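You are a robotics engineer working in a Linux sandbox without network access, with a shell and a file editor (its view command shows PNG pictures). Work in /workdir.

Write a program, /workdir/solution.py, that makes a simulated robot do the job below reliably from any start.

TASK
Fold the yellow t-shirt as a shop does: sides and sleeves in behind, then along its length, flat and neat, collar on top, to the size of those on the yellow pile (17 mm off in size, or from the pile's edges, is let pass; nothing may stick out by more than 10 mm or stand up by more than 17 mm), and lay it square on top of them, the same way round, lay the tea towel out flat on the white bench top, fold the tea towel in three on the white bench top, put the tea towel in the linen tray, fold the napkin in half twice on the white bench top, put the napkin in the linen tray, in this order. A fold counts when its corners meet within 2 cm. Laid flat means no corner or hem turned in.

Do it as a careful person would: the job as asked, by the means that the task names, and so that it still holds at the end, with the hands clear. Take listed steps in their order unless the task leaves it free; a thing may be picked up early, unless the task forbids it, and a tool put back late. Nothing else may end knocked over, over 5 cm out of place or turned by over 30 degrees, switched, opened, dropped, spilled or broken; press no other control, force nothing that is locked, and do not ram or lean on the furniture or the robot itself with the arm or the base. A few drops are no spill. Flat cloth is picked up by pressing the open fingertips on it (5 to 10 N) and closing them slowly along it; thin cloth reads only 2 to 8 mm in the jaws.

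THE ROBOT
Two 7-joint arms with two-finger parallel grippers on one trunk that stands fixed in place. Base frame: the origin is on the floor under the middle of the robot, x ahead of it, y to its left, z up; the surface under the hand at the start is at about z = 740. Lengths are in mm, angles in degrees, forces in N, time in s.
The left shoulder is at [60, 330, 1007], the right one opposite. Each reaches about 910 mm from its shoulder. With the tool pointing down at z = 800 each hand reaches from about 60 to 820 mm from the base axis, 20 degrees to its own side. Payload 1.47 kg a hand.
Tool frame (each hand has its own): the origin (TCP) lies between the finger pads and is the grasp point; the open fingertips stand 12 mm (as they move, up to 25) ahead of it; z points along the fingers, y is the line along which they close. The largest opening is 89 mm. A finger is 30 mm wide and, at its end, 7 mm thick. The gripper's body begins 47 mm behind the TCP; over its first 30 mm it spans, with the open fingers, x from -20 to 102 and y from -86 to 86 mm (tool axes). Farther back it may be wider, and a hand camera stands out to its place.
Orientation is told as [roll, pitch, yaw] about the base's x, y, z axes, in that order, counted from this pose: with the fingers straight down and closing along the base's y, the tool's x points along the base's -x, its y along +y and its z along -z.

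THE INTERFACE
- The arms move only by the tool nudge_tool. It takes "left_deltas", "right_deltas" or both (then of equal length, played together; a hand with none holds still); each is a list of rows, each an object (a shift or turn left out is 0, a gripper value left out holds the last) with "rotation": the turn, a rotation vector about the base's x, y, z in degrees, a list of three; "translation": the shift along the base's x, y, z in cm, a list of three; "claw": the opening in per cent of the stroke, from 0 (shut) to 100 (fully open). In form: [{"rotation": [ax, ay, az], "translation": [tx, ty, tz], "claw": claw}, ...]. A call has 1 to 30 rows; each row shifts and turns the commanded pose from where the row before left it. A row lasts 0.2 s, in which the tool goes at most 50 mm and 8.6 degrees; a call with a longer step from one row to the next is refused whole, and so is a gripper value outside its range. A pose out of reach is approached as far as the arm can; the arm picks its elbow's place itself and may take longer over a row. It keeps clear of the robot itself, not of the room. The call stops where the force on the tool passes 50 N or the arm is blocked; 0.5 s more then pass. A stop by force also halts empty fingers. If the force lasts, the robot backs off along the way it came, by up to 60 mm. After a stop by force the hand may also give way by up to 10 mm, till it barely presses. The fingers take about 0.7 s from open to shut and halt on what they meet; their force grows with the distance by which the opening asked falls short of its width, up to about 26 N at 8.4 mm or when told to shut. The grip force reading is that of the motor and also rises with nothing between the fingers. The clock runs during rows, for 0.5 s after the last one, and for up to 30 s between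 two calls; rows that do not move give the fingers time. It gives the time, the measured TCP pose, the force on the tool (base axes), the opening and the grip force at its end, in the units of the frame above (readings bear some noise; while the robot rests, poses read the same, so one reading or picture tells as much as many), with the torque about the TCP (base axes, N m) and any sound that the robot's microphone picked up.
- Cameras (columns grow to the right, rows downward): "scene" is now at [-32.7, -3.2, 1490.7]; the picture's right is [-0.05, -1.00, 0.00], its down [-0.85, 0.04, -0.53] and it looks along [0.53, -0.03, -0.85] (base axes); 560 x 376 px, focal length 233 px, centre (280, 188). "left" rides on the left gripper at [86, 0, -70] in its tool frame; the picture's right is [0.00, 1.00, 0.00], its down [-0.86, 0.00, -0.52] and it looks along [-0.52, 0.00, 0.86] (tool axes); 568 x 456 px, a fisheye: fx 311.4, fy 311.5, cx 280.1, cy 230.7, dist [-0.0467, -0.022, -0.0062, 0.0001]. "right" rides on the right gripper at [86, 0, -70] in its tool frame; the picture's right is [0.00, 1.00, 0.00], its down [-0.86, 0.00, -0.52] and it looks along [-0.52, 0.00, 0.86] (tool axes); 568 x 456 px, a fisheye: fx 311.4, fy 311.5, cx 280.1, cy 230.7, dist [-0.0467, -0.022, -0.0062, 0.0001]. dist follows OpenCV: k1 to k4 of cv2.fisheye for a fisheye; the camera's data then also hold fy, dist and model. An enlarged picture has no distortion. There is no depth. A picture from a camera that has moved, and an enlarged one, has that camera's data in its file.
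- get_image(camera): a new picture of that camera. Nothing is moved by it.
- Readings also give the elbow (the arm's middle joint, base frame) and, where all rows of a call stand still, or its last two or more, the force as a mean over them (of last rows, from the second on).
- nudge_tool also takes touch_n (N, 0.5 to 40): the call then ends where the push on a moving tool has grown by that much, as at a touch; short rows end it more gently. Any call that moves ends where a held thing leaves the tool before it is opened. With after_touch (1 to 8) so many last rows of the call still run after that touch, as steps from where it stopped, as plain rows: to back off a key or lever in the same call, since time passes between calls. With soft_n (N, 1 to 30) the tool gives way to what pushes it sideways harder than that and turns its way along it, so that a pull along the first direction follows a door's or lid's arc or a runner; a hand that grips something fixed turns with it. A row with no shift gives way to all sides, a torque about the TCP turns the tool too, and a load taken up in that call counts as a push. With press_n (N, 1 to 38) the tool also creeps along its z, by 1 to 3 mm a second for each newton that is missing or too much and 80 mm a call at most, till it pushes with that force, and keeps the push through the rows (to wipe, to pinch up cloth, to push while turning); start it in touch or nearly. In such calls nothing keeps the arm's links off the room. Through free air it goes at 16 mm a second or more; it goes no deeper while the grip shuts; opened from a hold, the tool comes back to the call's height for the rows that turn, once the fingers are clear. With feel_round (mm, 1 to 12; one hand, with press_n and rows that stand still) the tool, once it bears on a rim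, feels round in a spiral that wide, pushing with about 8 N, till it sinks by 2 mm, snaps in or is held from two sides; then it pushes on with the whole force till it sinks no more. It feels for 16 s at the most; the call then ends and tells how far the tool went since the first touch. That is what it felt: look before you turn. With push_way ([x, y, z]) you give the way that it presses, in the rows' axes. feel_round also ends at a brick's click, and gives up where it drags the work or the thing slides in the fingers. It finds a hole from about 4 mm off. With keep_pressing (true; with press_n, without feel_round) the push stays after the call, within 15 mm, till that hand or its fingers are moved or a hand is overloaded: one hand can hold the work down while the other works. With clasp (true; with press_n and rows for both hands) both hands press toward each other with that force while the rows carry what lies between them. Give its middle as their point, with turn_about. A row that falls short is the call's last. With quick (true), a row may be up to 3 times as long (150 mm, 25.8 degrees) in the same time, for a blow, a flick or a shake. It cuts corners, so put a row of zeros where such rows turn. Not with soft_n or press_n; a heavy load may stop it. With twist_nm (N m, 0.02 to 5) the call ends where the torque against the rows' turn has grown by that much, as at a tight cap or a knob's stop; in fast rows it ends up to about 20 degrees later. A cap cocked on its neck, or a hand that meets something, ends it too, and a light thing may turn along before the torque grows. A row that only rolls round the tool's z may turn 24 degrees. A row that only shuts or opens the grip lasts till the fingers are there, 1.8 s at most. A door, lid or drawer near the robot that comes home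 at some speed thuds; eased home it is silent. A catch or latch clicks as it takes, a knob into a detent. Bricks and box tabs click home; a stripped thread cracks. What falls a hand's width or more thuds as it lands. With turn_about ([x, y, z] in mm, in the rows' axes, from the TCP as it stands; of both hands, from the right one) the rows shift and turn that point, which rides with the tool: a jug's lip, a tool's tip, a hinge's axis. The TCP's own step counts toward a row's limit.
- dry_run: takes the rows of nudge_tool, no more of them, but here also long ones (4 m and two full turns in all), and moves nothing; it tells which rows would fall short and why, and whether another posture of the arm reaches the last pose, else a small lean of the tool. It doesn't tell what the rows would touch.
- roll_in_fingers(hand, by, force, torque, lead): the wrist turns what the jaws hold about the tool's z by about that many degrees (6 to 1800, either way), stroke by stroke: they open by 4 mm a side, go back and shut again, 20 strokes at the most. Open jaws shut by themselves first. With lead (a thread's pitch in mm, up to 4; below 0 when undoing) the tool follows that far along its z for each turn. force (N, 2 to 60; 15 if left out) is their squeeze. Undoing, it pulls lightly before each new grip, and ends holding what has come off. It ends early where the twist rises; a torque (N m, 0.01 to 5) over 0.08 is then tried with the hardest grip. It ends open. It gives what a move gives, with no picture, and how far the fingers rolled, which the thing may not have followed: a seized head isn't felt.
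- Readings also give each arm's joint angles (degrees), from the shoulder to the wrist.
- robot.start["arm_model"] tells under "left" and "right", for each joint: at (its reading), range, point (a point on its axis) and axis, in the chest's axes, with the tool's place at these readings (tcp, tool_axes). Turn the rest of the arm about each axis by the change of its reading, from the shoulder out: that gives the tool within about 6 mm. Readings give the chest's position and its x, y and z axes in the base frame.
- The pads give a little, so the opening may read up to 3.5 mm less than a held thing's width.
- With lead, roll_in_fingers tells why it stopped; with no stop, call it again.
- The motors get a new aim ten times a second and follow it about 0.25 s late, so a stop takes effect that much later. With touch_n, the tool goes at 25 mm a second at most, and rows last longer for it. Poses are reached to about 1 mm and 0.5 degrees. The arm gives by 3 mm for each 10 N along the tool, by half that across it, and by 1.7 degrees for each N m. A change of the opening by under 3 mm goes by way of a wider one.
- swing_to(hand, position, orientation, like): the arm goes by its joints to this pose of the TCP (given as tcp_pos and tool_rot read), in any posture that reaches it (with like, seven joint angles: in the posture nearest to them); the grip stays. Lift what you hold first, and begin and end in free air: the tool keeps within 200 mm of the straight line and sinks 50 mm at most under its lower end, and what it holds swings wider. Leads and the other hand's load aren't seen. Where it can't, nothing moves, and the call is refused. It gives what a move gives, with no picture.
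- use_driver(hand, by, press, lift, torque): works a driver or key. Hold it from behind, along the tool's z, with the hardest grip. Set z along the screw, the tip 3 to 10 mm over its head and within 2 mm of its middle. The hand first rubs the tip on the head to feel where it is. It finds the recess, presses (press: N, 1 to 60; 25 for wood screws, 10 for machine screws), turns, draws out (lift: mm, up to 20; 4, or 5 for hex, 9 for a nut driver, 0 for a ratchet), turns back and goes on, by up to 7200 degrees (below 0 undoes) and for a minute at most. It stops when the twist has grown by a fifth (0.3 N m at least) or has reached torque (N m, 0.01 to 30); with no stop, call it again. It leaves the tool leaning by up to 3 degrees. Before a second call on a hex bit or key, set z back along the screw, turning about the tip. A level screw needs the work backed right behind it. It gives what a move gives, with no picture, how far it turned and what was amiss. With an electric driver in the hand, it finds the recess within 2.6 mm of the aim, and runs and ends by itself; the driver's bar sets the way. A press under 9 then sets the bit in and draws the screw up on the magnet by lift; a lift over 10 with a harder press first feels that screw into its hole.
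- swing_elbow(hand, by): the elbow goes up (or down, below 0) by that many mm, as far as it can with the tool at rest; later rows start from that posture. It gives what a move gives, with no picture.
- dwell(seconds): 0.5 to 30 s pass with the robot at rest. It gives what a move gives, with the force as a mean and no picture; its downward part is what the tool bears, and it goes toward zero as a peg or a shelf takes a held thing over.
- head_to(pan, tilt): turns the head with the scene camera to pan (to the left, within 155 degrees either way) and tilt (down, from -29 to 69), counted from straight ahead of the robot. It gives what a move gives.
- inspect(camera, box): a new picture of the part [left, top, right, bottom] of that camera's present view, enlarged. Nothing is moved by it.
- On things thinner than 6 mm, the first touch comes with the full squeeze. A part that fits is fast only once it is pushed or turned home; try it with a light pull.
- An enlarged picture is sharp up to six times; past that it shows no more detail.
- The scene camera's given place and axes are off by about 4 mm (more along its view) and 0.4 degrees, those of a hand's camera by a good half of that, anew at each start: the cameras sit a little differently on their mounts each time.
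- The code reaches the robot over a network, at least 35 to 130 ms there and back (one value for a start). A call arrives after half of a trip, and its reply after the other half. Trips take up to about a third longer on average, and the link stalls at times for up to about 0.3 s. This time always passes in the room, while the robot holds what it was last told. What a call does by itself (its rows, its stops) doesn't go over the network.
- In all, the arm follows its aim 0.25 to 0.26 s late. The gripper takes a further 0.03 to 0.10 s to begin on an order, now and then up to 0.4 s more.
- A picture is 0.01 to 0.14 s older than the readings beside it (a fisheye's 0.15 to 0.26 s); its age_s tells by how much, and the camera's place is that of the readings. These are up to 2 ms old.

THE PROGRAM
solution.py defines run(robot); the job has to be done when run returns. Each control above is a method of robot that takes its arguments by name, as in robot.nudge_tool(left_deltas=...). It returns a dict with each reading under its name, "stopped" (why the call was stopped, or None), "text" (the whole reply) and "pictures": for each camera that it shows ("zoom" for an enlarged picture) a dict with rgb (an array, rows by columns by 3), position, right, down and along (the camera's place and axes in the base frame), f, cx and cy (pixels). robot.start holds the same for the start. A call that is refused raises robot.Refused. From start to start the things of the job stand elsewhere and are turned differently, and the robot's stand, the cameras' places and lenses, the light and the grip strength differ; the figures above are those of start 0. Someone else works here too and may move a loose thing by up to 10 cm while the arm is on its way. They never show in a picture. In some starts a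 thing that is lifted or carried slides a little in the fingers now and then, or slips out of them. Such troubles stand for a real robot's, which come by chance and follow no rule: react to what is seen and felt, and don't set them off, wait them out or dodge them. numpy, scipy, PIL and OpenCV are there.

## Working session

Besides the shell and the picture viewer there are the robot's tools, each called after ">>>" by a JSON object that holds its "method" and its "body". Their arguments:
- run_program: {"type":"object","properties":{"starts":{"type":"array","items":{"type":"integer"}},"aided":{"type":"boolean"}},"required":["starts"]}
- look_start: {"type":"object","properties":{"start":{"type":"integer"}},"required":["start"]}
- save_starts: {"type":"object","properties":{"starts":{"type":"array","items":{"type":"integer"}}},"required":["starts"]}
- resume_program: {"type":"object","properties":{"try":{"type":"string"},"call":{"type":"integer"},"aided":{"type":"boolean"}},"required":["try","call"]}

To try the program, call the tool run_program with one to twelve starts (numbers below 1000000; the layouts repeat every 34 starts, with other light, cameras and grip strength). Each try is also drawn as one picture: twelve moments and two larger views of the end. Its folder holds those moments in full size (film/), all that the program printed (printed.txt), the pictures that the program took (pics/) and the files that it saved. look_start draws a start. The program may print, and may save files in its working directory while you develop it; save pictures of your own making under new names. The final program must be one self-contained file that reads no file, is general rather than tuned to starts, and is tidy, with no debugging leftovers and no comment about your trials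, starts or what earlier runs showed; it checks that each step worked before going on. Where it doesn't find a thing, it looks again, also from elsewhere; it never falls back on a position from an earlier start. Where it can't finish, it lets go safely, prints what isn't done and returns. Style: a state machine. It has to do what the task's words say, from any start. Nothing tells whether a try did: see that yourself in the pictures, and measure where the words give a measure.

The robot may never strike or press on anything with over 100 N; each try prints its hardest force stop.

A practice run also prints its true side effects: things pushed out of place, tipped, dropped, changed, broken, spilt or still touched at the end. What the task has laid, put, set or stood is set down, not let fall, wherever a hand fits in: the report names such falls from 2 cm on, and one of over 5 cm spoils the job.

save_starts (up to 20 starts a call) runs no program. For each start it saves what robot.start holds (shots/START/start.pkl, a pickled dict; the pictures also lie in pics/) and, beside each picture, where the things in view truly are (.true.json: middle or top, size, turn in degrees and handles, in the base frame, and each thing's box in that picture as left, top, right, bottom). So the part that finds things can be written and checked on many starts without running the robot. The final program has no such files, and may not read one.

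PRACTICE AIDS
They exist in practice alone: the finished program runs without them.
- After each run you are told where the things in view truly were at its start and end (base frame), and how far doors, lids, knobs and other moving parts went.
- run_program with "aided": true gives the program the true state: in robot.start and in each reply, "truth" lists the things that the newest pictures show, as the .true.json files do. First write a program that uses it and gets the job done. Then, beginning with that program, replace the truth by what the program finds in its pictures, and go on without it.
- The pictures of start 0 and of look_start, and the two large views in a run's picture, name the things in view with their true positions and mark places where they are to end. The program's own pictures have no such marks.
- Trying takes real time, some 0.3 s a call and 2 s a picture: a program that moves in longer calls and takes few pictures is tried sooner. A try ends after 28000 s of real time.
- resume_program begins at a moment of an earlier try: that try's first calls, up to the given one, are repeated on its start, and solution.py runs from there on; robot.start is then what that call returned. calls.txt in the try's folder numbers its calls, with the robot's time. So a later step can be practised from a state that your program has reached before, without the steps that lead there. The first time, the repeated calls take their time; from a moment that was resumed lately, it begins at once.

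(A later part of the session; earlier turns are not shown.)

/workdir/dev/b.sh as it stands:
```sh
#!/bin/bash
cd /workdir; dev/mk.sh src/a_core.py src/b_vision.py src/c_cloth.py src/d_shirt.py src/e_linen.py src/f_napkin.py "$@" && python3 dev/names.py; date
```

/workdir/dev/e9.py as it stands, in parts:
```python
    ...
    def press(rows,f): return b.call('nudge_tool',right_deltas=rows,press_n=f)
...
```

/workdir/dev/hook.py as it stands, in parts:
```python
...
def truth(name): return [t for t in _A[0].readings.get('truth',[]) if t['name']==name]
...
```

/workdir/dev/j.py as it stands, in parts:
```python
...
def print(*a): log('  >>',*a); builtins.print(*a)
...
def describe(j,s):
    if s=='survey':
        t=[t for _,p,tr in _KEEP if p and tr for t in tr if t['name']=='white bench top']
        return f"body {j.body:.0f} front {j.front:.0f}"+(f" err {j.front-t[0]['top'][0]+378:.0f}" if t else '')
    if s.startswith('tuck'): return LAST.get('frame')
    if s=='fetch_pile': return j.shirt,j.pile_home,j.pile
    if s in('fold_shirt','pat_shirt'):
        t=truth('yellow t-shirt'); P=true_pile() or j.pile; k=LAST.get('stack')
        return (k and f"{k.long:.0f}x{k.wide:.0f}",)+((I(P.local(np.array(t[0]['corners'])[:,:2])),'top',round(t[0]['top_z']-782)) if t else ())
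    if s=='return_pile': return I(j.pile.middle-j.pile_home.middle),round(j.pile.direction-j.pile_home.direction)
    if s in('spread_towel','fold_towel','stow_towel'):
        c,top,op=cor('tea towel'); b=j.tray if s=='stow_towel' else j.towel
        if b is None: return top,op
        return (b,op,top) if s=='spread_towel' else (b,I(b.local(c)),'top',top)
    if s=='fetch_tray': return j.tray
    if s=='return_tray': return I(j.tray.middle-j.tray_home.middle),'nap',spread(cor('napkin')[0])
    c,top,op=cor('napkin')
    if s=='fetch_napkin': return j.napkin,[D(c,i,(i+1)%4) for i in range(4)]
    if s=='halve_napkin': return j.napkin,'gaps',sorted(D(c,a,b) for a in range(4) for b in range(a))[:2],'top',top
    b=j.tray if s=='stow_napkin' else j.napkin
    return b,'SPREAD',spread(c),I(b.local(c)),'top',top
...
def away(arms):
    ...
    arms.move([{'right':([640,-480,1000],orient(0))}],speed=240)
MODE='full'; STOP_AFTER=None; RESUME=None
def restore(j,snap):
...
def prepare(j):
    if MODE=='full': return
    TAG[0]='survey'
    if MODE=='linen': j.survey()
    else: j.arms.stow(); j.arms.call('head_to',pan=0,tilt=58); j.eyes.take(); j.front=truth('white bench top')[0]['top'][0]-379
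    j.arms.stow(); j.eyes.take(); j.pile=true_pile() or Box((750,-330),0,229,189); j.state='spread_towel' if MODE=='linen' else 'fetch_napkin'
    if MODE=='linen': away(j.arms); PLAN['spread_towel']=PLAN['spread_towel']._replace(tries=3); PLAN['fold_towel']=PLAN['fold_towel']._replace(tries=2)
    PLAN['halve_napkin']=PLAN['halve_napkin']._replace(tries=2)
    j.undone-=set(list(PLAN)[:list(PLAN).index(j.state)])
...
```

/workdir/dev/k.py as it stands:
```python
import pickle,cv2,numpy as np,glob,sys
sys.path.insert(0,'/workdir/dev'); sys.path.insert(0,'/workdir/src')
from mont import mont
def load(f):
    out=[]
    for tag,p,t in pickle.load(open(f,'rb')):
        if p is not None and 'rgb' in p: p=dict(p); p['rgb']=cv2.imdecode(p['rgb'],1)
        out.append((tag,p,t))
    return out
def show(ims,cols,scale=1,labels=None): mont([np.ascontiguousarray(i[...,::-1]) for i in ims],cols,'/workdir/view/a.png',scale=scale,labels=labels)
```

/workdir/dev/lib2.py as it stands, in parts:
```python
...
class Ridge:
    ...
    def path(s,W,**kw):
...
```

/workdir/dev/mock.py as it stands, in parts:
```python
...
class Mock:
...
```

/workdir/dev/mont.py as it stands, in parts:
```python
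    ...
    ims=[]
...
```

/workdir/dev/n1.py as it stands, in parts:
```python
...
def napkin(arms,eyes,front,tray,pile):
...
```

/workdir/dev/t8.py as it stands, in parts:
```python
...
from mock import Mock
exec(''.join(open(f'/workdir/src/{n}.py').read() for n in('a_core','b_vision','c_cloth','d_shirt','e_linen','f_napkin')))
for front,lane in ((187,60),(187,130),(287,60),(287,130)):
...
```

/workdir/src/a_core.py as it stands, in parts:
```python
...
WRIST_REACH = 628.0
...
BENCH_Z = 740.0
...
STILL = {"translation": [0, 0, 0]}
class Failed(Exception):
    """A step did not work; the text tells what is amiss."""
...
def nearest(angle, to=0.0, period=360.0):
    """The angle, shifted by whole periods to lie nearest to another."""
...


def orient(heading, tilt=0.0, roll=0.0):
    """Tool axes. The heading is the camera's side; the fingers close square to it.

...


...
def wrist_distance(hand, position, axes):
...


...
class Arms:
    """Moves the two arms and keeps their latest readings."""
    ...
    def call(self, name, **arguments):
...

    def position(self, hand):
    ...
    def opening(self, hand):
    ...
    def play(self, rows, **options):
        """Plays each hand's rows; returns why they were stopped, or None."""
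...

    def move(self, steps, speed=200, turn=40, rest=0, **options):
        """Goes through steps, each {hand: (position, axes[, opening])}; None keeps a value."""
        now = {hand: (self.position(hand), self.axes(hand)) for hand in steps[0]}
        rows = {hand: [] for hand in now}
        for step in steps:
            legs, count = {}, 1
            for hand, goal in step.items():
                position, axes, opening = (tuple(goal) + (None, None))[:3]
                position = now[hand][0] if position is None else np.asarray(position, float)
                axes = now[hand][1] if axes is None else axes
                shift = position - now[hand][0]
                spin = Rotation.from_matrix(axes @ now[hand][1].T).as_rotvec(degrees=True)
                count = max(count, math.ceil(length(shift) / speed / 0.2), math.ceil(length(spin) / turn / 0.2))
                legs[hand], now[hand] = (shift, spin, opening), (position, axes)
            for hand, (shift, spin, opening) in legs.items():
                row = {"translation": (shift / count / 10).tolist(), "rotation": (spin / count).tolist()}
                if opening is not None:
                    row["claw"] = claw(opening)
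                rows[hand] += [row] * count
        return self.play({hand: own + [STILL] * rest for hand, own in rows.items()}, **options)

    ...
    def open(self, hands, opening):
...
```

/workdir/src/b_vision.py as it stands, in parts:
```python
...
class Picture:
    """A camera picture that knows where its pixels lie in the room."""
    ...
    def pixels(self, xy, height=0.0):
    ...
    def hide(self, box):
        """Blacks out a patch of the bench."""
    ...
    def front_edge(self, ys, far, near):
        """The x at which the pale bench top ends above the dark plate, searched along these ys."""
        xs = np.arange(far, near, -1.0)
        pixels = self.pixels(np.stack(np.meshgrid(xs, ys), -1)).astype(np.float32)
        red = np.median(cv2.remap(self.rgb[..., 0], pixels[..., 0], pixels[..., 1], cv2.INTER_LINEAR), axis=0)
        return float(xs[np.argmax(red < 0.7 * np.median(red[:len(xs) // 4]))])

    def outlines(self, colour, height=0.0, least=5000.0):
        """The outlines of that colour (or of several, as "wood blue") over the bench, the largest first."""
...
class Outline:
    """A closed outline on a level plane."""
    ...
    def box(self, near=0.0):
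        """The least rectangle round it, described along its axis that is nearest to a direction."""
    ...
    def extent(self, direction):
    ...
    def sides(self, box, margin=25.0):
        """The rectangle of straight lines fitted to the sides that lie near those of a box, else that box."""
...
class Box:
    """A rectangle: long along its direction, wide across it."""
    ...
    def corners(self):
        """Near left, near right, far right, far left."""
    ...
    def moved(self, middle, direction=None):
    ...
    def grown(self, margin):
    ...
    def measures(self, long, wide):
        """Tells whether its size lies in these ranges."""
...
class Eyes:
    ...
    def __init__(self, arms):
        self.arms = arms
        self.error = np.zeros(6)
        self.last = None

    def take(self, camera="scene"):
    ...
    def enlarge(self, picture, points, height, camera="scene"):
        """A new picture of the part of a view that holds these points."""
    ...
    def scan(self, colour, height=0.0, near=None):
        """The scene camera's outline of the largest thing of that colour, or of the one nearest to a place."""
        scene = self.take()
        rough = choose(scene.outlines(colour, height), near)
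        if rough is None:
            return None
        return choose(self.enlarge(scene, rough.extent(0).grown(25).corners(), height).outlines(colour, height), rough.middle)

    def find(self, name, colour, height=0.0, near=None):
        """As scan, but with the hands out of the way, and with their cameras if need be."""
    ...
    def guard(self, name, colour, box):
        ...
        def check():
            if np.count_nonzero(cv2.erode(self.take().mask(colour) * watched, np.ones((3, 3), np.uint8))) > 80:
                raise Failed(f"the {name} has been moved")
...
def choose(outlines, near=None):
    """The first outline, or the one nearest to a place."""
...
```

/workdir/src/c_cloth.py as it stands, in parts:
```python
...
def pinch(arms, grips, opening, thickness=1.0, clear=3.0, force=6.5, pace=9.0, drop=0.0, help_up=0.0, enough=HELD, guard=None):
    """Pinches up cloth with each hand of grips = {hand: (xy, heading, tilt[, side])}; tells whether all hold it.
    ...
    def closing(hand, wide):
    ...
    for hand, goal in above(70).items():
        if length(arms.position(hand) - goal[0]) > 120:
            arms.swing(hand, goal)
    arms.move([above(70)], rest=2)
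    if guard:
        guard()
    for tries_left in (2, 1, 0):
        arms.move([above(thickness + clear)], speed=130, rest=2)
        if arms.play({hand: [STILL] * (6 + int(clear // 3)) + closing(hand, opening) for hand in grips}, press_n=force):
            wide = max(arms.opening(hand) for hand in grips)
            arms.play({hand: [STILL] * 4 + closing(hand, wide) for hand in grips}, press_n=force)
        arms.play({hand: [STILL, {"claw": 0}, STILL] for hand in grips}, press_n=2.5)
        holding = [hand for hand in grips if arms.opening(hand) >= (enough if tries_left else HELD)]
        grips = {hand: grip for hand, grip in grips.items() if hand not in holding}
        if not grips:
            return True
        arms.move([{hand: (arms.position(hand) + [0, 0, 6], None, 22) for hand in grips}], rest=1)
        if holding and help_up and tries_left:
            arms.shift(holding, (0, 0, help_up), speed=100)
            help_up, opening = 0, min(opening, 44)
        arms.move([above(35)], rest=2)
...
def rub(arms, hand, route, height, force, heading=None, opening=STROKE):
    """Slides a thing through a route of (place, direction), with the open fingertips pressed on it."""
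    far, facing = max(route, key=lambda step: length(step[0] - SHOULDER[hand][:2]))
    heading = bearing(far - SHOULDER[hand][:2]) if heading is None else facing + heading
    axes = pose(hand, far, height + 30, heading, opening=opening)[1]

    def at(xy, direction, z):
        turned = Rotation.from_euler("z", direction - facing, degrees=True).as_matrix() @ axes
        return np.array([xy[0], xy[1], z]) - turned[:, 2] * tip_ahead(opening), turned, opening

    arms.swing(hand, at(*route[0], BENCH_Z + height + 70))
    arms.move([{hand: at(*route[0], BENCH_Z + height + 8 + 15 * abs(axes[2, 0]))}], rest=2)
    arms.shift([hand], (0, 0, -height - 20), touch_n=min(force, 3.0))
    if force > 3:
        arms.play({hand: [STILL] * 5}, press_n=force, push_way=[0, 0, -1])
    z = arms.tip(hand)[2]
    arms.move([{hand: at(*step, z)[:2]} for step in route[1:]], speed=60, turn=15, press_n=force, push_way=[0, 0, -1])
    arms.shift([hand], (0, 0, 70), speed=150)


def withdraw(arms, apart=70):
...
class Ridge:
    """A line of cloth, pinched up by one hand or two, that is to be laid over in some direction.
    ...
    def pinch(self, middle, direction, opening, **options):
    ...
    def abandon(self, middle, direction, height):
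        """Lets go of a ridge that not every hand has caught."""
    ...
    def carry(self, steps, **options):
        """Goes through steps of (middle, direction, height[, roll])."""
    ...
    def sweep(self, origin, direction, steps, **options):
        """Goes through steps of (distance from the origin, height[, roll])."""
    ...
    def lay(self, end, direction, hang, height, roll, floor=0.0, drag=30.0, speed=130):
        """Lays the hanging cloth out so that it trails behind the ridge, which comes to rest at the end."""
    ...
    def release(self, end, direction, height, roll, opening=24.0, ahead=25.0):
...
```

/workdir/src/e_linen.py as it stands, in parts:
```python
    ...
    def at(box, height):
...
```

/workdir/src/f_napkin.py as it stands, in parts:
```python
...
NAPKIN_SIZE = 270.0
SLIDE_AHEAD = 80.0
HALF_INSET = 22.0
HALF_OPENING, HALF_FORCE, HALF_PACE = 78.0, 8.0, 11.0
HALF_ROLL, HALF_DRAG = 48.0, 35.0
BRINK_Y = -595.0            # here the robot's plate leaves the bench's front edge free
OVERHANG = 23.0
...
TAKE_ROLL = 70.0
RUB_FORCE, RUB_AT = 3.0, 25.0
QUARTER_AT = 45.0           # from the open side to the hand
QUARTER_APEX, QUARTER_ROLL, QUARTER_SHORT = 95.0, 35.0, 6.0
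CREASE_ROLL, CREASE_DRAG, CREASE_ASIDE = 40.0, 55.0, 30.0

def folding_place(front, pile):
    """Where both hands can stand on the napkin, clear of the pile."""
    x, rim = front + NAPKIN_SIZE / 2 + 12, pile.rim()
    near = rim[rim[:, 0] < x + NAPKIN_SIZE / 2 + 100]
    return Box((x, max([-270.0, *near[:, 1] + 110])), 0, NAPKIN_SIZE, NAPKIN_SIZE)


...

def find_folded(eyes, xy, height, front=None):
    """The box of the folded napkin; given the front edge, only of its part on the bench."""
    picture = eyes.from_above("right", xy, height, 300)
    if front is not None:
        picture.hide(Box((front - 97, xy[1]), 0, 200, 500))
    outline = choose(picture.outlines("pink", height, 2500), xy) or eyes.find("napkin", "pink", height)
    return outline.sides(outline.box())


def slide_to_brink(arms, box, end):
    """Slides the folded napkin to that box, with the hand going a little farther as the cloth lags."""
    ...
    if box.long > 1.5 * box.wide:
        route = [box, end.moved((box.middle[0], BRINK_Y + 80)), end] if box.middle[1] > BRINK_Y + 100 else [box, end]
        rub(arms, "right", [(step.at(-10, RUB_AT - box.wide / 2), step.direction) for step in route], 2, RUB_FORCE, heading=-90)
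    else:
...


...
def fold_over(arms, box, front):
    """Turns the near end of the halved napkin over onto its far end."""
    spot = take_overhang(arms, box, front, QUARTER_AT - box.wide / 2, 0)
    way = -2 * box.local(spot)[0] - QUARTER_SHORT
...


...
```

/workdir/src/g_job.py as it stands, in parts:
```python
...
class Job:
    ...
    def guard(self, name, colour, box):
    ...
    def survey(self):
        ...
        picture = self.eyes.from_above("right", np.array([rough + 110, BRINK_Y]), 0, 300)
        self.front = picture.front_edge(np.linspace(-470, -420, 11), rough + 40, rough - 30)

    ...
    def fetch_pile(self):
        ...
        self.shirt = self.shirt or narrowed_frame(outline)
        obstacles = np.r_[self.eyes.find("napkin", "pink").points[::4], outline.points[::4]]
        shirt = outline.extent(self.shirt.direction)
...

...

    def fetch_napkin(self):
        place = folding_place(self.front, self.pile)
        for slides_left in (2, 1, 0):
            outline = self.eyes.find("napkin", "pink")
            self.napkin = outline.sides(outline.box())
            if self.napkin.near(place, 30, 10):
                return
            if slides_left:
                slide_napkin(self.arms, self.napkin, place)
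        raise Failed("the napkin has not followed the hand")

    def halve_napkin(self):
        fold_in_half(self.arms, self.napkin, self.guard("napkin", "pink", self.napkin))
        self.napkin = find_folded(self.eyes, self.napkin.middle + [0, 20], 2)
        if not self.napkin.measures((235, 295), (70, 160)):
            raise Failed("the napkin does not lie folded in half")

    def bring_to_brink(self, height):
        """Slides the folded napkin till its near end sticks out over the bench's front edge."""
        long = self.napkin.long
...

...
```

```bash
cd /workdir; cat > dev/t12.py <<'E'
import sys,os; sys.path.insert(0,'/workdir/dev')
from k import *
exec(''.join(open(f'/workdir/src/{n}.py').read() for n in('a_core','b_vision')))
import pickle
def prof(P,ys,far,near):
    xs=np.arange(far,near,-1.0); px=P.pixels(np.stack(np.meshgrid(xs,ys),-1)).astype(np.float32)
    return xs,np.median(cv2.remap(P.rgb[...,0],px[...,0],px[...,1],cv2.INTER_LINEAR),axis=0)
def step(xs,red): return xs[10+np.argmax(np.convolve(red, np.repeat([-1,1],10),'valid'))]
for f in sorted(glob.glob('keep/r35/*.pkl')):
    s=f[9:-4]; K=[k for k in load(f) if k[0].startswith('survey')]; E=[t for _,p,tr in K if tr and p for t in tr if t['name']=='white bench top'][0]['top'][0]-378
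    err=np.array(pickle.load(open(f'runs/035_start{s}/snap.pkl','rb'))[0][3])
    i=max(i for i,k in enumerate(K) if k[0]=='survey:r'); S=Picture(K[i-1][1],err); P=Picture(K[i][1])
    r0=S.front_edge(np.linspace(-90,90,13),430,100); r1=step(*prof(S,np.linspace(-90,90,13),430,100))
    print(s,K[i-1][0],round(E),'old',round(r0-E),'step',round(r1-E),'hand',round(step(*prof(P,np.linspace(-470,-420,11),r1+40,r1-30))-E),round(P.front_edge(np.linspace(-470,-420,11),r1+40,r1-30)-E))
    if s=='60': print(prof(S,np.linspace(-90,90,13),430,100)[1][::8]); show([S.rgb,P.rgb],2,1,['s','r'])
E
python3 dev/t12.py
```

```text
34 survey:s 187 old -3 step -3 hand -1 0
36 survey:s 187 old -5 step -5 hand -4 -4
37 survey:s 187 old -5 step -5 hand -7 -6
39 survey:s 187 old -5 step -5 hand -4 -4
42 survey:s 187 old -2 step -2 hand -3 -2
44 survey:s 187 old -2 step -1 hand 0 0
45 survey:s 187 old -7 step -6 hand -6 -6
46 survey:s 187 old -4 step -3 hand -3 -3
49 survey:s 187 old -3 step -3 hand 0 0
51 survey:s 187 old -4 step -3 hand -6 -5
60 survey:s 237 old 37 step -12 hand 2 2
[169. 170. 170. 169. 169. 169. 169. 168. 168. 169. 168. 170. 166. 166.
 167. 167. 165. 163. 170. 166. 163. 164. 183. 188. 190. 138.  83.  79.
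  82.  85.  82.  75.  89.  93.  53.  53.  54.  53.  53.  51.  51.  51.]
63 survey:s 187 old -2 step -1 hand -3 -2
```

View /workdir/view/a.png

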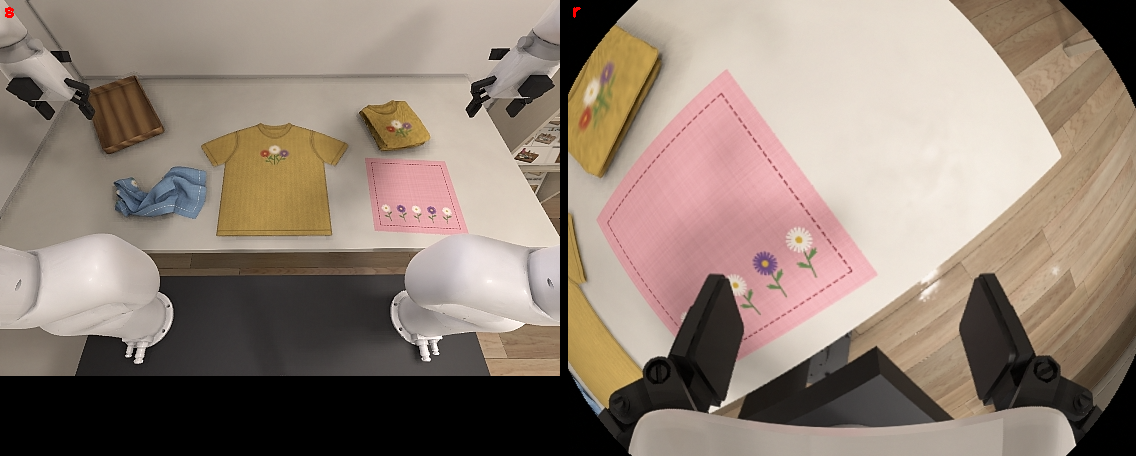

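```bash
cd /workdir; cat > dev/t12.py <<'E'
import sys,os; sys.path.insert(0,'/workdir/dev')
from k import *
exec(''.join(open(f'/workdir/src/{n}.py').read() for n in('a_core','b_vision')))
import pickle
def prof(P,ys,far,near,ch=0):
    xs=np.arange(far,near,-1.0); px=P.pixels(np.stack(np.meshgrid(xs,ys),-1)).astype(np.float32)
    return xs,np.median(cv2.remap(P.rgb[...,ch],px[...,0],px[...,1],cv2.INTER_LINEAR),axis=0)
def step(xs,red): return xs[10+np.argmax(np.convolve(red, np.repeat([-1,1],10),'valid'))]
for f in sorted(glob.glob('keep/r35/*.pkl')):
    s=f[9:-4]; A=load(f); K=[k for k in A if k[0].startswith('survey')]; E=[t for _,p,tr in K if tr and p for t in tr if t['name']=='white bench top'][0]['top'][0]-378
    i=max(i for i,k in enumerate(K) if k[0]=='survey:r'); P=Picture(K[i][1])
    o=[round(step(*prof(P,np.linspace(a,b,11),E+40,E-30,ch))-E) for a,b in((-470,-420),(-640,-550),(-720,-660)) for ch in (0,2)]
    q=[Picture(k[1]) for k in A if k[0] in('quarter_napkin:r','stow_napkin:r')]
    print(s,round(E),o,P.position.round(),[round(step(*prof(Q,np.linspace(-740,-680,11),E+40,E-30,2))-E) for Q in q])
E
python3 dev/t12.py
```

```text
34 187 [-1, -1, 0, 0, 0, 0] [ 293. -594. 1040.] [27, 15, 0]
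36 187 [-4, -4, -2, -2, -1, -1] [ 291. -594. 1040.] []
37 187 [-7, -7, -6, -6, -6, -6] [ 292. -594. 1040.] [-6, -5, -6]
39 187 [-4, -4, -4, -4, -5, -5] [ 291. -594. 1040.] [-5, -4, -5]
42 187 [-3, -3, -2, -2, -2, -2] [ 295. -595. 1040.] [-2, -2, -1]
44 187 [0, 0, 2, 2, 2, 2] [ 295. -594. 1040.] [3, 2, 2, 2, 2, 3, 1]
45 187 [-6, -6, -6, -6, -6, -6] [ 289. -595. 1040.] [-5, -5, -5]
46 187 [-3, -3, -3, -2, -2, -3] [ 292. -595. 1039.] [-2, -2, -2]
49 187 [0, 0, 0, 0, 0, 0] [ 294. -596. 1040.] [-1, 0, 1]
51 187 [-6, -6, -5, -5, -5, -5] [ 291. -594. 1041.] [-4, -5, -4]
60 237 [2, 2, 1, 1, 1, 1] [ 384. -595. 1040.] [1, 1, 1, 1, 1, 1]
63 187 [-3, -3, -2, -2, -2, -2] [ 295. -595. 1040.] [-1, -1, -1, -2]
```

```bash
cd /workdir; ls shots | head -3; ls shots/0 shots/0/pics; cat > dev/t13.py <<'E'
import sys,os,json,glob; sys.path.insert(0,'/workdir/dev')
exec(''.join(open(f'/workdir/src/{n}.py').read() for n in('a_core','b_vision','c_cloth','d_shirt')))
NAP={}
for s in range(34):
    T=json.load(open(glob.glob(f'shots/{s}/pics/*scene*.true.json')[0])); T=T if isinstance(T,list) else T.get('things',T)
    g=lambda n:[t for t in T if t['name']==n]
    c=np.array(g('napkin')[0]['own_corners'])[:,:2]; box=Outline(c).box(); E=g('white bench top')[0]['top'][0]-378
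    b=sorted(g('folded yellow t-shirt'),key=lambda t:-t['centre'][2]); P=Box(b[0]['centre'][:2],nearest(b[0]['yaw']+90,0,180),229,189)
    xy=box.at(0,113)
    for t in range(0,70,2):
        ax=orient(box.direction-90,t); p=np.r_[xy,BENCH_Z+10]-ax[:,2]*16
        if wrist_distance('left',p,ax)<=WRIST_REACH: break
    print(s,round(E),box.middle.round(),round(box.direction),'tilt',t,'pile',P.middle.round(),round(P.direction),'near x',round(P.corners()[:,0].min()),'left y',round(P.corners()[:,1].max()))
E
python3 dev/t13.py
```

```text
0
1
10
shots/0:
pics
start.pkl

shots/0/pics:
000_left.json
000_left.png
000_left.true.json
000_right.json
000_right.png
000_right.true.json
000_scene.json
000_scene.png
000_scene.true.json
0 187 [ 388. -344.] 17 tilt 0 pile [ 632. -317.] 2 near x 514 left y -219Traceback (most recent call last):
  File "/workdir/dev/t13.py", line 8, in <module>
    b=sorted(g('folded yellow t-shirt'),key=lambda t:-t['centre'][2]); P=Box(b[0]['centre'][:2],nearest(b[0]['yaw']+90,0,180),229,189)
                                                                             ~^^^
IndexError: list index out of range
```

```bash
cd /workdir; sed -i "s/P=Box(b\[0\]\['centre'\]\[:2\],nearest(b\[0\]\['yaw'\]+90,0,180),229,189)/P=Box(b[0]['centre'][:2],nearest(b[0]['yaw']+90,0,180),229,189) if b else Box((999,0),0,1,1)/; s/    c=np.array(g('napkin')/    if not g('napkin'): print(s,'-'); continue\n    c=np.array(g('napkin')/" dev/t13.py; python3 dev/t13.py
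```

```text
0 187 [ 388. -344.] 17 tilt 0 pile [ 632. -317.] 2 near x 514 left y -219
1 187 [ 384. -475.] 4 tilt 14 pile [999.   0.] 0 near x 998 left y 0
2 187 [ 363. -372.] 16 tilt 0 pile [ 754. -271.] -11 near x 624 left y -156
3 187 [ 367. -411.] -3 tilt 0 pile [ 645. -354.] 0 near x 530 left y -260
4 237 [ 413. -451.] -2 tilt 16 pile [ 828. -337.] -9 near x 700 left y -226
5 187 [ 376. -412.] -1 tilt 2 pile [ 794. -233.] -5 near x 672 left y -129
6 237 [ 425. -462.] 6 tilt 16 pile [999.   0.] 0 near x 998 left y 0
7 187 [ 359. -361.] -9 tilt 0 pile [999.   0.] 0 near x 998 left y 0
8 187 [ 368. -408.] -7 tilt 0 pile [ 650. -355.] 3 near x 531 left y -255
9 187 [ 345. -375.] 11 tilt 0 pile [999.   0.] 0 near x 998 left y 0
10 187 [ 334. -362.] 6 tilt 0 pile [999.   0.] 0 near x 998 left y 0
11 187 [ 386. -473.] -2 tilt 18 pile [999.   0.] 0 near x 998 left y 0
12 187 [ 365. -383.] 4 tilt 0 pile [ 730. -322.] 34 near x 582 left y -180
13 237 [ 435. -479.] 6 tilt 22 pile [999.   0.] 0 near x 998 left y 0
14 237 [ 396. -478.] 9 tilt 16 pile [999.   0.] 0 near x 998 left y 0
15 187 [ 399. -421.] 6 tilt 4 pile [999.   0.] 0 near x 998 left y 0
16 187 [ 385. -493.] 0 tilt 22 pile [999.   0.] 0 near x 998 left y 0
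17 187 [ 384. -412.] 3 tilt 2 pile [999.   0.] 0 near x 998 left y 0
18 187 [ 399. -359.] 8 tilt 0 pile [999.   0.] 0 near x 998 left y 0
19 187 [ 342. -500.] 6 tilt 16 pile [ 711. -428.] 4 near x 590 left y -326
20 237 [ 456. -398.] -4 tilt 10 pile [999.   0.] 0 near x 998 left y 0
21 187 [ 354. -412.] -11 tilt 2 pile [999.   0.] 0 near x 998 left y 0
22 187 [ 380. -545.] -13 tilt 60 pile [999.   0.] 0 near x 998 left y 0
23 187 [ 367. -362.] 3 tilt 0 pile [999.   0.] 0 near x 998 left y 0
24 187 [ 376. -420.] 11 tilt 0 pile [999.   0.] 0 near x 998 left y 0
25 187 [ 332. -492.] 2 tilt 14 pile [999.   0.] 0 near x 998 left y 0
26 237 [ 414. -415.] -4 tilt 8 pile [999.   0.] 0 near x 998 left y 0
27 237 [ 391. -523.] -3 tilt 34 pile [999.   0.] 0 near x 998 left y 0
28 187 [ 370. -380.] -17 tilt 0 pile [999.   0.] 0 near x 998 left y 0
29 187 [ 385. -369.] 9 tilt 0 pile [ 653. -318.] 6 near x 529 left y -212
30 187 [ 369. -484.] -14 tilt 26 pile [999.   0.] 0 near x 998 left y 0
31 287 [ 474. -366.] -13 tilt 12 pile [999.   0.] 0 near x 998 left y 0
32 237 [ 422. -372.] -13 tilt 2 pile [999.   0.] 0 near x 998 left y 0
33 187 [ 376. -459.] -9 tilt 16 pile [999.   0.] 0 near x 998 left y 0
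```

```bash
cd /workdir; cp -r src keep/src_r35; python3 - <<'E'
import re
def sub(f,a,b):
    s=open(f).read(); assert a in s,(f,a); open(f,'w').write(s.replace(a,b))
sub('src/b_vision.py',"        return float(xs[np.argmax(red < 0.7 * np.median(red[:len(xs) // 4]))])","        return float(xs[9 + np.argmax(np.convolve(red, np.repeat([-1, 1], 10), \"valid\"))])")
sub('src/b_vision.py',"ends above the dark plate, searched","ends above the darker floor, searched")
sub('src/b_vision.py',"np.uint8))) > 80:","np.uint8))) > 200:")
sub('src/g_job.py',"np.linspace(-470, -420, 11), rough + 40, rough - 30)","BRINK_Y + np.linspace(-45, 45, 11), rough + 45, rough - 30)")
sub('src/c_cloth.py',"""        if arms.play({hand: [STILL] * (6 + int(clear // 3)) + closing(hand, opening) for hand in grips}, press_n=force):
            wide = max(arms.opening(hand) for hand in grips)
            arms.play({hand: [STILL] * 4 + closing(hand, wide) for hand in grips}, press_n=force)
        arms.play({hand: [STILL, {"claw": 0}, STILL] for hand in grips}, press_n=2.5)
""","""        if arms.press({hand: [STILL] * (6 + int(clear // 3)) + closing(hand, opening) for hand in grips}, force):
            wide = max(arms.opening(hand) for hand in grips)
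            arms.press({hand: [STILL] * 4 + closing(hand, wide) for hand in grips}, force)
        arms.press({hand: [STILL, {"claw": 0}, STILL] for hand in grips}, 2.5)
""")
sub('src/c_cloth.py',"arms.play({hand: [STILL] * 5}, press_n=force, push_way=[0, 0, -1])","arms.press({hand: [STILL] * 5}, force)")
sub('src/a_core.py',"""    def move(self, steps,""","""    def press(self, rows, force):
        return self.play(rows, press_n=force, push_way=[0, 0, -1])

    def move(self, steps,""")
s=open('src/f_napkin.py').read()
a=s.index('def folding_place'); b=s.index('def find_folded')
s=s[:a]+'''def left_tilt(box):
    """How far the left hand has to lean to reach the left end of the napkin's middle line."""
    def reaches(tilt):
        axes = orient(box.direction - 90, tilt)
        return wrist_distance("left", np.r_[box.at(0, box.wide / 2 - HALF_INSET), BENCH_Z + 25] - axes[:, 2] * 20, axes) < WRIST_REACH - 4
    return next((tilt for tilt in range(0, 60, 2) if reaches(tilt)), 60)


def slide_napkin(arms, box):
    """Slides the flat napkin toward the left hand."""
    places = [box.moved(box.at(0, way)) for way in range(20, 200, 10)]
    place = next((place for place in places if left_tilt(place) < MOST_TILT - 6), places[-1])
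    rub(arms, "right", [(step.at(0, SLIDE_AHEAD), step.direction) for step in (box, place)], 0, 2.0, heading=-90)


def fold_in_half(arms, box, end, guard):
    """Lifts the napkin by its middle line and lays it down double, with the crease at the end and to the right."""
    grip, direction, hang = box.wide / 2 - HALF_INSET, box.direction + 180, (box.long - HALF_OPENING) / 2 + 6
    ridge = Ridge(arms, left=(-grip, 90, left_tilt(box)), right=(grip, 90, 0))
    held = ridge.pinch(box.middle, direction, HALF_OPENING, force=HALF_FORCE, pace=HALF_PACE, help_up=45, guard=guard)
    if held:
        ridge.sweep(box.middle, direction, [(0, 50), (0, hang + 90)], speed=130)
        ridge = Ridge(arms, left=(-grip, 90, TILT_KEEP * left_tilt(box)), right=(grip, 90, 0))
        start = end + [0, hang + HALF_DRAG]
        ridge.carry([(box.middle + (start - box.middle) * share, direction + (270 - direction) * share ** 2, hang + 90)
                     for share in np.linspace(0.2, 1, 7)], speed=150)
        ridge.lay(end, 270, hang, 4, HALF_ROLL, drag=HALF_DRAG)
        held = ridge.held()
        ridge.release(end, 270, 3, HALF_ROLL)
    else:
        ridge.abandon(box.middle, direction, 4)
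    withdraw(arms, apart=0)
    return held


'''+s[b:]
s=s.replace("SLIDE_AHEAD = 80.0\n","SLIDE_AHEAD = 100.0\nMOST_TILT = 28\nTILT_KEEP = 1\nHALF_Y = -60.0\n")
s=s.replace("""        route = [box, end.moved((box.middle[0], BRINK_Y + 80)), end] if box.middle[1] > BRINK_Y + 100 else [box, end]
""","""        lane = end.middle[0] + OVERHANG + 8
        route = [box, *(end.moved((lane, y)) for y in (HALF_Y - 100, BRINK_Y + 110) if y < box.middle[1] - 50), end]
""")
s=s.replace("step.at(-10, RUB_AT - box.wide / 2)","step.at(RUB_BACK, RUB_AT - box.wide / 2)").replace("RUB_FORCE, RUB_AT = 3.0, 25.0","RUB_FORCE, RUB_AT, RUB_BACK = 3.0, 25.0, 0.0")
s=s.replace("front, QUARTER_AT - box.wide / 2, 0)","front, box.wide / 2 - QUARTER_AT, 0)").replace("95.0, 35.0, 6.0","95.0, 35.0, 2.0").replace("BRINK_Y = -595.0 ","BRINK_Y = -603.0 ")
open('src/f_napkin.py','w').write(s)
s=open('src/g_job.py').read()
a=s.index('    def fetch_napkin'); b=s.index('    def bring_to_brink')
s=s[:a]+'''    def fetch_napkin(self):
        for slides_left in (2, 1, 0):
            outline = self.eyes.find("napkin", "pink", front=self.front)
            self.napkin = outline.sides(outline.box())
            if left_tilt(self.napkin) <= MOST_TILT:
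                return
            if slides_left:
                slide_napkin(self.arms, self.napkin)
        raise Failed("the napkin has not followed the hand")

    def halve_napkin(self):
        end = np.array([max(self.front + 160, 400), HALF_Y])
        if not fold_in_half(self.arms, self.napkin, end, self.guard("napkin", "pink", self.napkin)):
            raise Failed("the napkin was not held")
        self.napkin = find_folded(self.eyes, end + [0, 55], 2)
        if not self.napkin.measures((235, 295), (95, 160)):
            raise Failed("the napkin does not lie folded in half")

'''+s[b:]
s=s.replace('self.eyes.find("napkin", "pink", front=self.front)','self.eyes.find("napkin", "pink")')
open('src/g_job.py','w').write(s)
# hide what lies in front of the bench, once its edge is known
sub('src/b_vision.py',"        self.error = np.zeros(6)\n        self.last = None\n","        self.error = np.zeros(6)\n        self.last = self.front = None\n")
sub('dev/j.py',"    if MODE=='linen': away(j.arms);","    if MODE=='napkin': away_left(j.arms)\n    if MODE=='linen': away(j.arms);")
sub('dev/j.py',"MODE='full'; STOP","""def away_left(arms):
    arms.call('get_image',camera='scene'); c=truth('yellow t-shirt')[0]['centre']
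    pinch(arms,{'left':(np.array([c[0]+20,c[1]]),0,0)},40,thickness=3)
    arms.move([{'left':([c[0],c[1]+100,1080],)},{'left':([520,600,1050],)},{'left':([520,600,900],)}],speed=240); arms.open(['left'],60)
MODE='full'; STOP""")
sub('src/b_vision.py',"        self.last = self.front = None\n","        self.last = None\n")
E
cat > dev/t8.py <<'E'
import sys,pickle; sys.path.insert(0,'/workdir/dev')
from mock import Mock
exec(''.join(open(f'/workdir/src/{n}.py').read() for n in('a_core','b_vision','c_cloth','d_shirt','e_linen','f_napkin')))
for front,p in ((187,Box((388,-344),17,270,270)),(187,Box((385,-493),0,270,270)),(187,Box((369,-484),-14,270,270)),(287,Box((474,-366),-13,270,270))):
    m=Mock(globals()); a=Arms(m); print(front,left_tilt(p))
    end=np.array([max(front+160,400),HALF_Y]); fold_in_half(a,p,end,None); b=Box(end+[0,55],0,270,110); e=b.moved((front-23+135,BRINK_Y)); slide_to_brink(a,b,e)
    fold_over(a,e,front); print(m.clock)
slide_napkin(a,Box((380,-545),-13,270,270)); print(a.position('right'))
E
python3 dev/t8.py; python3 dev/w.py r35 4 1 'fetch_napkin:sz' 34 36 37 39 42 44 45 46 49 51 60 63; grep -h "fetch_n" runs/035_start*/log.txt | cut -c1-100
```

```text
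187 0
63.50000000000024
187 22
64.30000000000024
187 26
64.30000000000024
287 12
63.50000000000024
[ 424.99021087 -350.12598704  810.        ]
  fetch_n [263/1131] (340,-126) 4.7deg 259x259 [270, 264, 230, 268]
  fetch_n [246/1107] (314,-286) -3.0deg 285x308 [270, 269, 269, 267]
  fetch_n [258/1122] (315,-282) -3.0deg 285x301 [270, 269, 269, 267]
  fetch_n [249/1147] (324,-164) -1.3deg 264x261 [270, 270, 241, 269]
  fetch_n [261/1176] (329,-272) -1.5deg 269x269 [270, 270, 270, 270]
  fetch_n [264/1090] (332,-161) -0.0deg 268x269 [270, 270, 270, 270]
  fetch_n [256/1091] (326,-273) -2.4deg 268x268 [270, 270, 270, 270]
  fetch_n [272/1107] (326,-273) -2.4deg 268x268 [270, 270, 270, 270]
  fetch_n [244/1040] (317,-272) -4.9deg 267x265 [268, 270, 256, 269]
  fetch_n [274/1168] (326,-269) -2.7deg 270x270 [269, 270, 270, 270]
  fetch_n [254/1153] (331,-276) -1.6deg 264x261 [268, 270, 247, 268]
  fetch_n [256/1081] (324,-269) -3.4deg 268x269 [270, 270, 271, 269]
  fetch_n [260/1109] (454,-206) -1.0deg 262x265 [268, 266, 260, 268]
  fetch_n [260/1140] (333,-124) -0.1deg 269x268 [270, 270, 269, 269]
```

View /workdir/view/a.png

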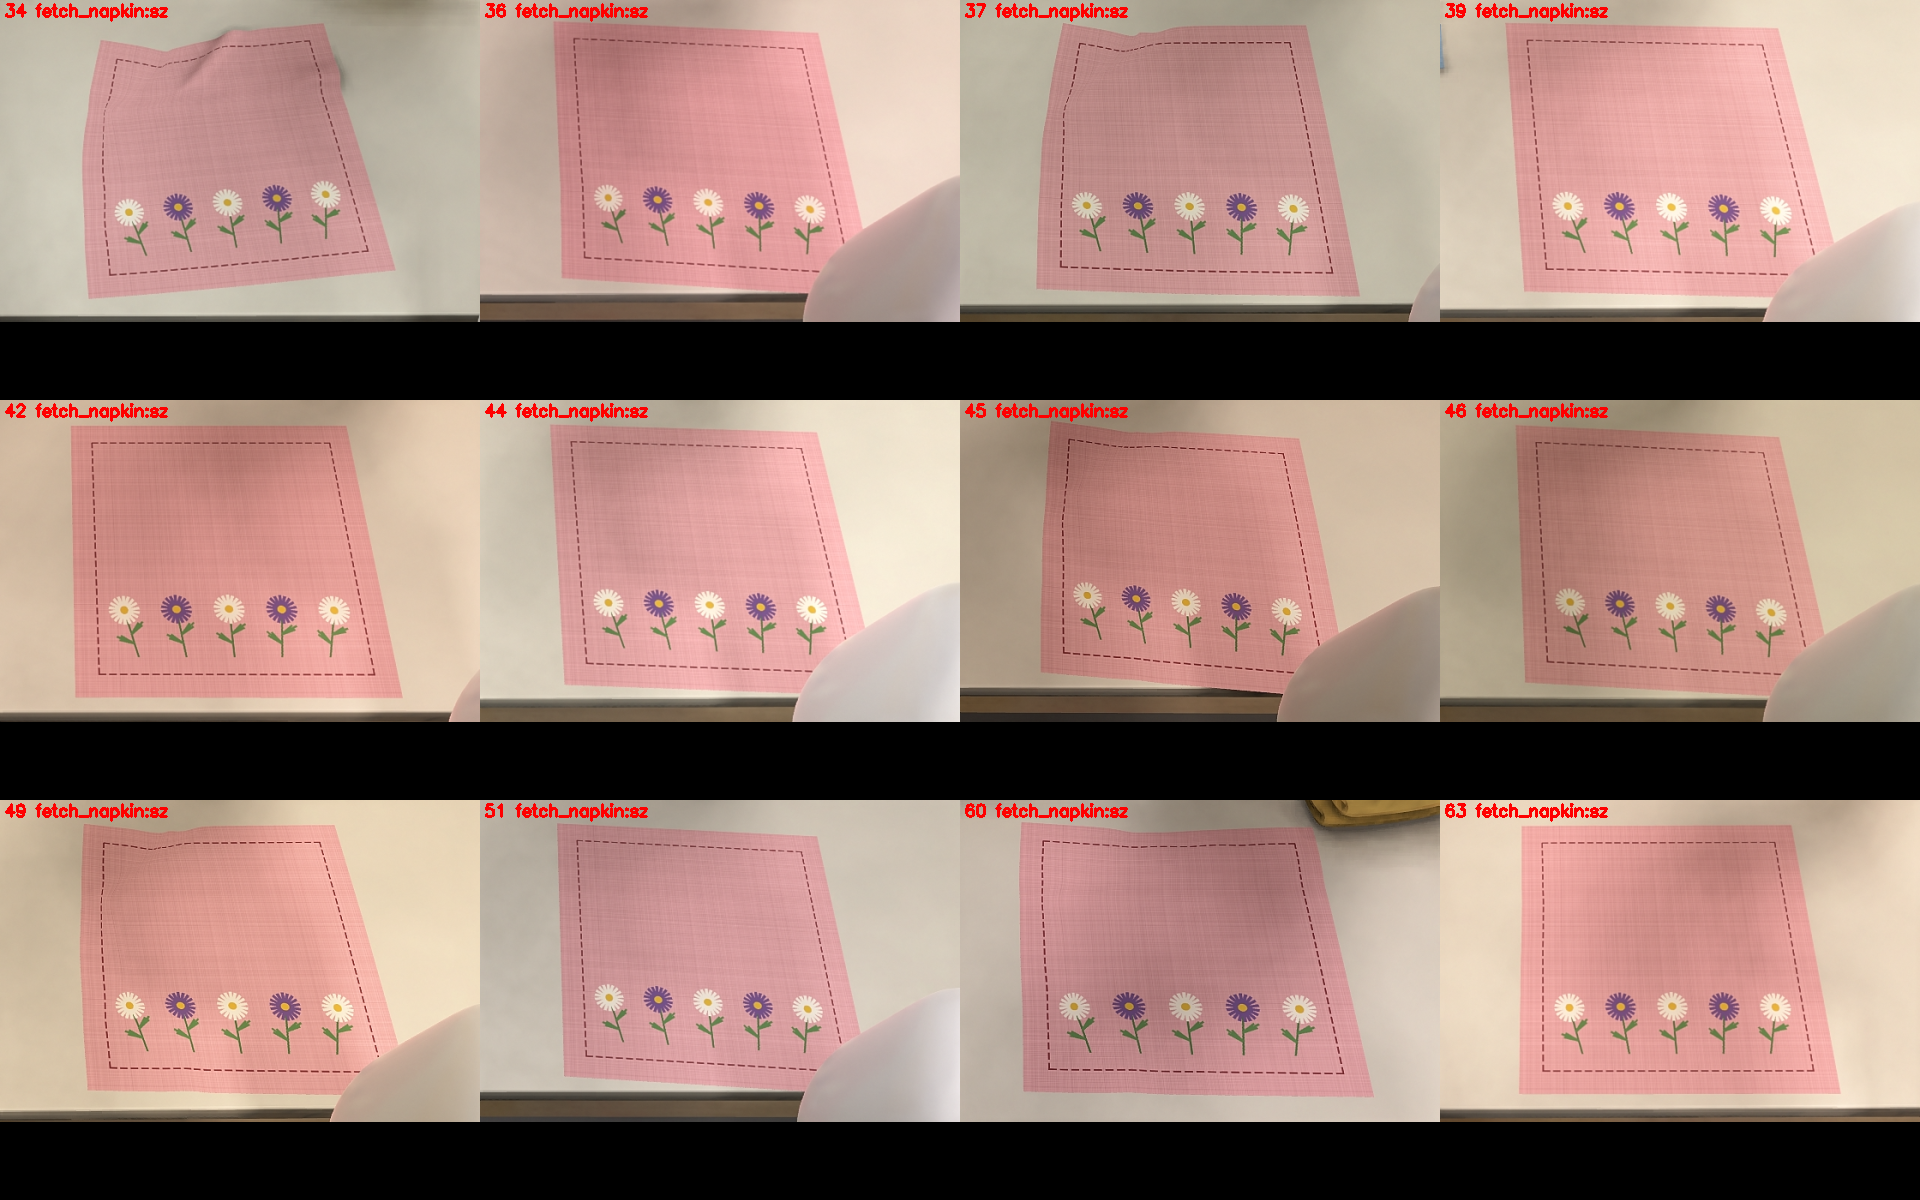

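```bash
cd /workdir; python3 - <<'E'
def sub(f,a,b):
    s=open(f).read(); assert a in s,(f,a); open(f,'w').write(s.replace(a,b))
sub('src/b_vision.py',"        self.last = None\n","        self.last = self.front = None\n")
sub('src/b_vision.py',"""        return choose(self.enlarge(scene, rough.extent(0).grown(25).corners(), height).outlines(colour, height), rough.middle)
""","""        picture = self.enlarge(scene, rough.extent(0).grown(25).corners(), height)
        if self.front is not None:
            picture.hide(Box((self.front - 98, rough.middle[1]), 0, 200, 800))
        return choose(picture.outlines(colour, height), rough.middle)
""")
sub('src/g_job.py',"        self.front = picture.front_edge(","        self.front = self.eyes.front = picture.front_edge(")
sub('dev/j.py',"j.front=truth(","j.front=j.eyes.front=truth(")
E
cat > dev/t14.py <<'E'
import sys,os,pickle; sys.path.insert(0,'/workdir/dev')
from k import *
exec(''.join(open(f'/workdir/src/{n}.py').read() for n in('a_core','b_vision')))
ims=[]
for f in sorted(glob.glob('keep/r35/*.pkl')):
    s=f[9:-4]; A=load(f); sn=pickle.load(open(f'runs/035_start{s}/snap.pkl','rb'))[0]; err=np.array(sn[3]); front=sn[2]['front'] if s!='60' else 237
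    o=[]
    for tag,p,tr in [k for k in A if k[0]=='fetch_napkin:sz'][:2]:
        P=Picture(p,err); c=np.array([t for t in tr if t['name']=='napkin'][0]['own_corners'])[:,:2]; T=Outline(c).box()
        P.hide(Box((front-98,T.middle[1]),0,200,800)); ol=P.outlines('pink')[0]; b=ol.sides(ol.box())
        o.append(((b.middle-T.middle).round(1).tolist(),round(b.direction-T.direction,1),round(b.long),round(b.wide)))
        if len(o)==1: im=P.rgb.copy(); cv2.polylines(im,[P.pixels(ol.points).round().astype(np.int32)],1,(0,0,255),1); ims.append(cv2.resize(im,(480,330)))
    print(s,o)
show(ims,4,0.8,[str(i) for i in range(12)])
E
python3 dev/t14.py
```

```text
34 [([-1.2, -0.9], -0.4, 269, 270), ([-3.8, -4.2], -0.6, 259, 259)]
36 [([4.0, 1.8], 2.5, 260, 271), ([-2.6, -18.5], 0.4, 270, 308)]
37 [([4.0, 0.1], 2.7, 258, 270), ([-5.9, -2.8], -0.1, 264, 261)]
39 [([1.8, 1.7], 1.8, 261, 269), ([-1.5, 1.3], 0.1, 269, 269)]
42 [([0.7, 0.5], 0.3, 268, 270), ([-0.2, -0.0], -0.0, 268, 269)]
44 [([9.4, 4.7], 3.8, 247, 268), ([-0.6, 2.8], -0.1, 268, 268)]
45 [([11.1, 0.2], 5.0, 244, 271), ([-3.7, -1.0], 0.6, 264, 265)]
46 [([6.2, 0.4], 3.1, 257, 270), ([-0.3, 0.3], 0.1, 270, 270)]
49 [([3.5, 1.2], 2.1, 260, 270), ([-2.5, -1.4], -0.1, 264, 261)]
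51 [([5.2, 0.6], 3.3, 256, 270), ([-1.3, -0.2], 0.3, 268, 269)]
60 [([1.1, -0.4], 0.5, 269, 269), ([-3.8, -1.1], 0.2, 262, 265)]
63 [([0.6, 1.0], 0.2, 268, 269), ([0.0, -0.1], 0.1, 269, 268)]
```

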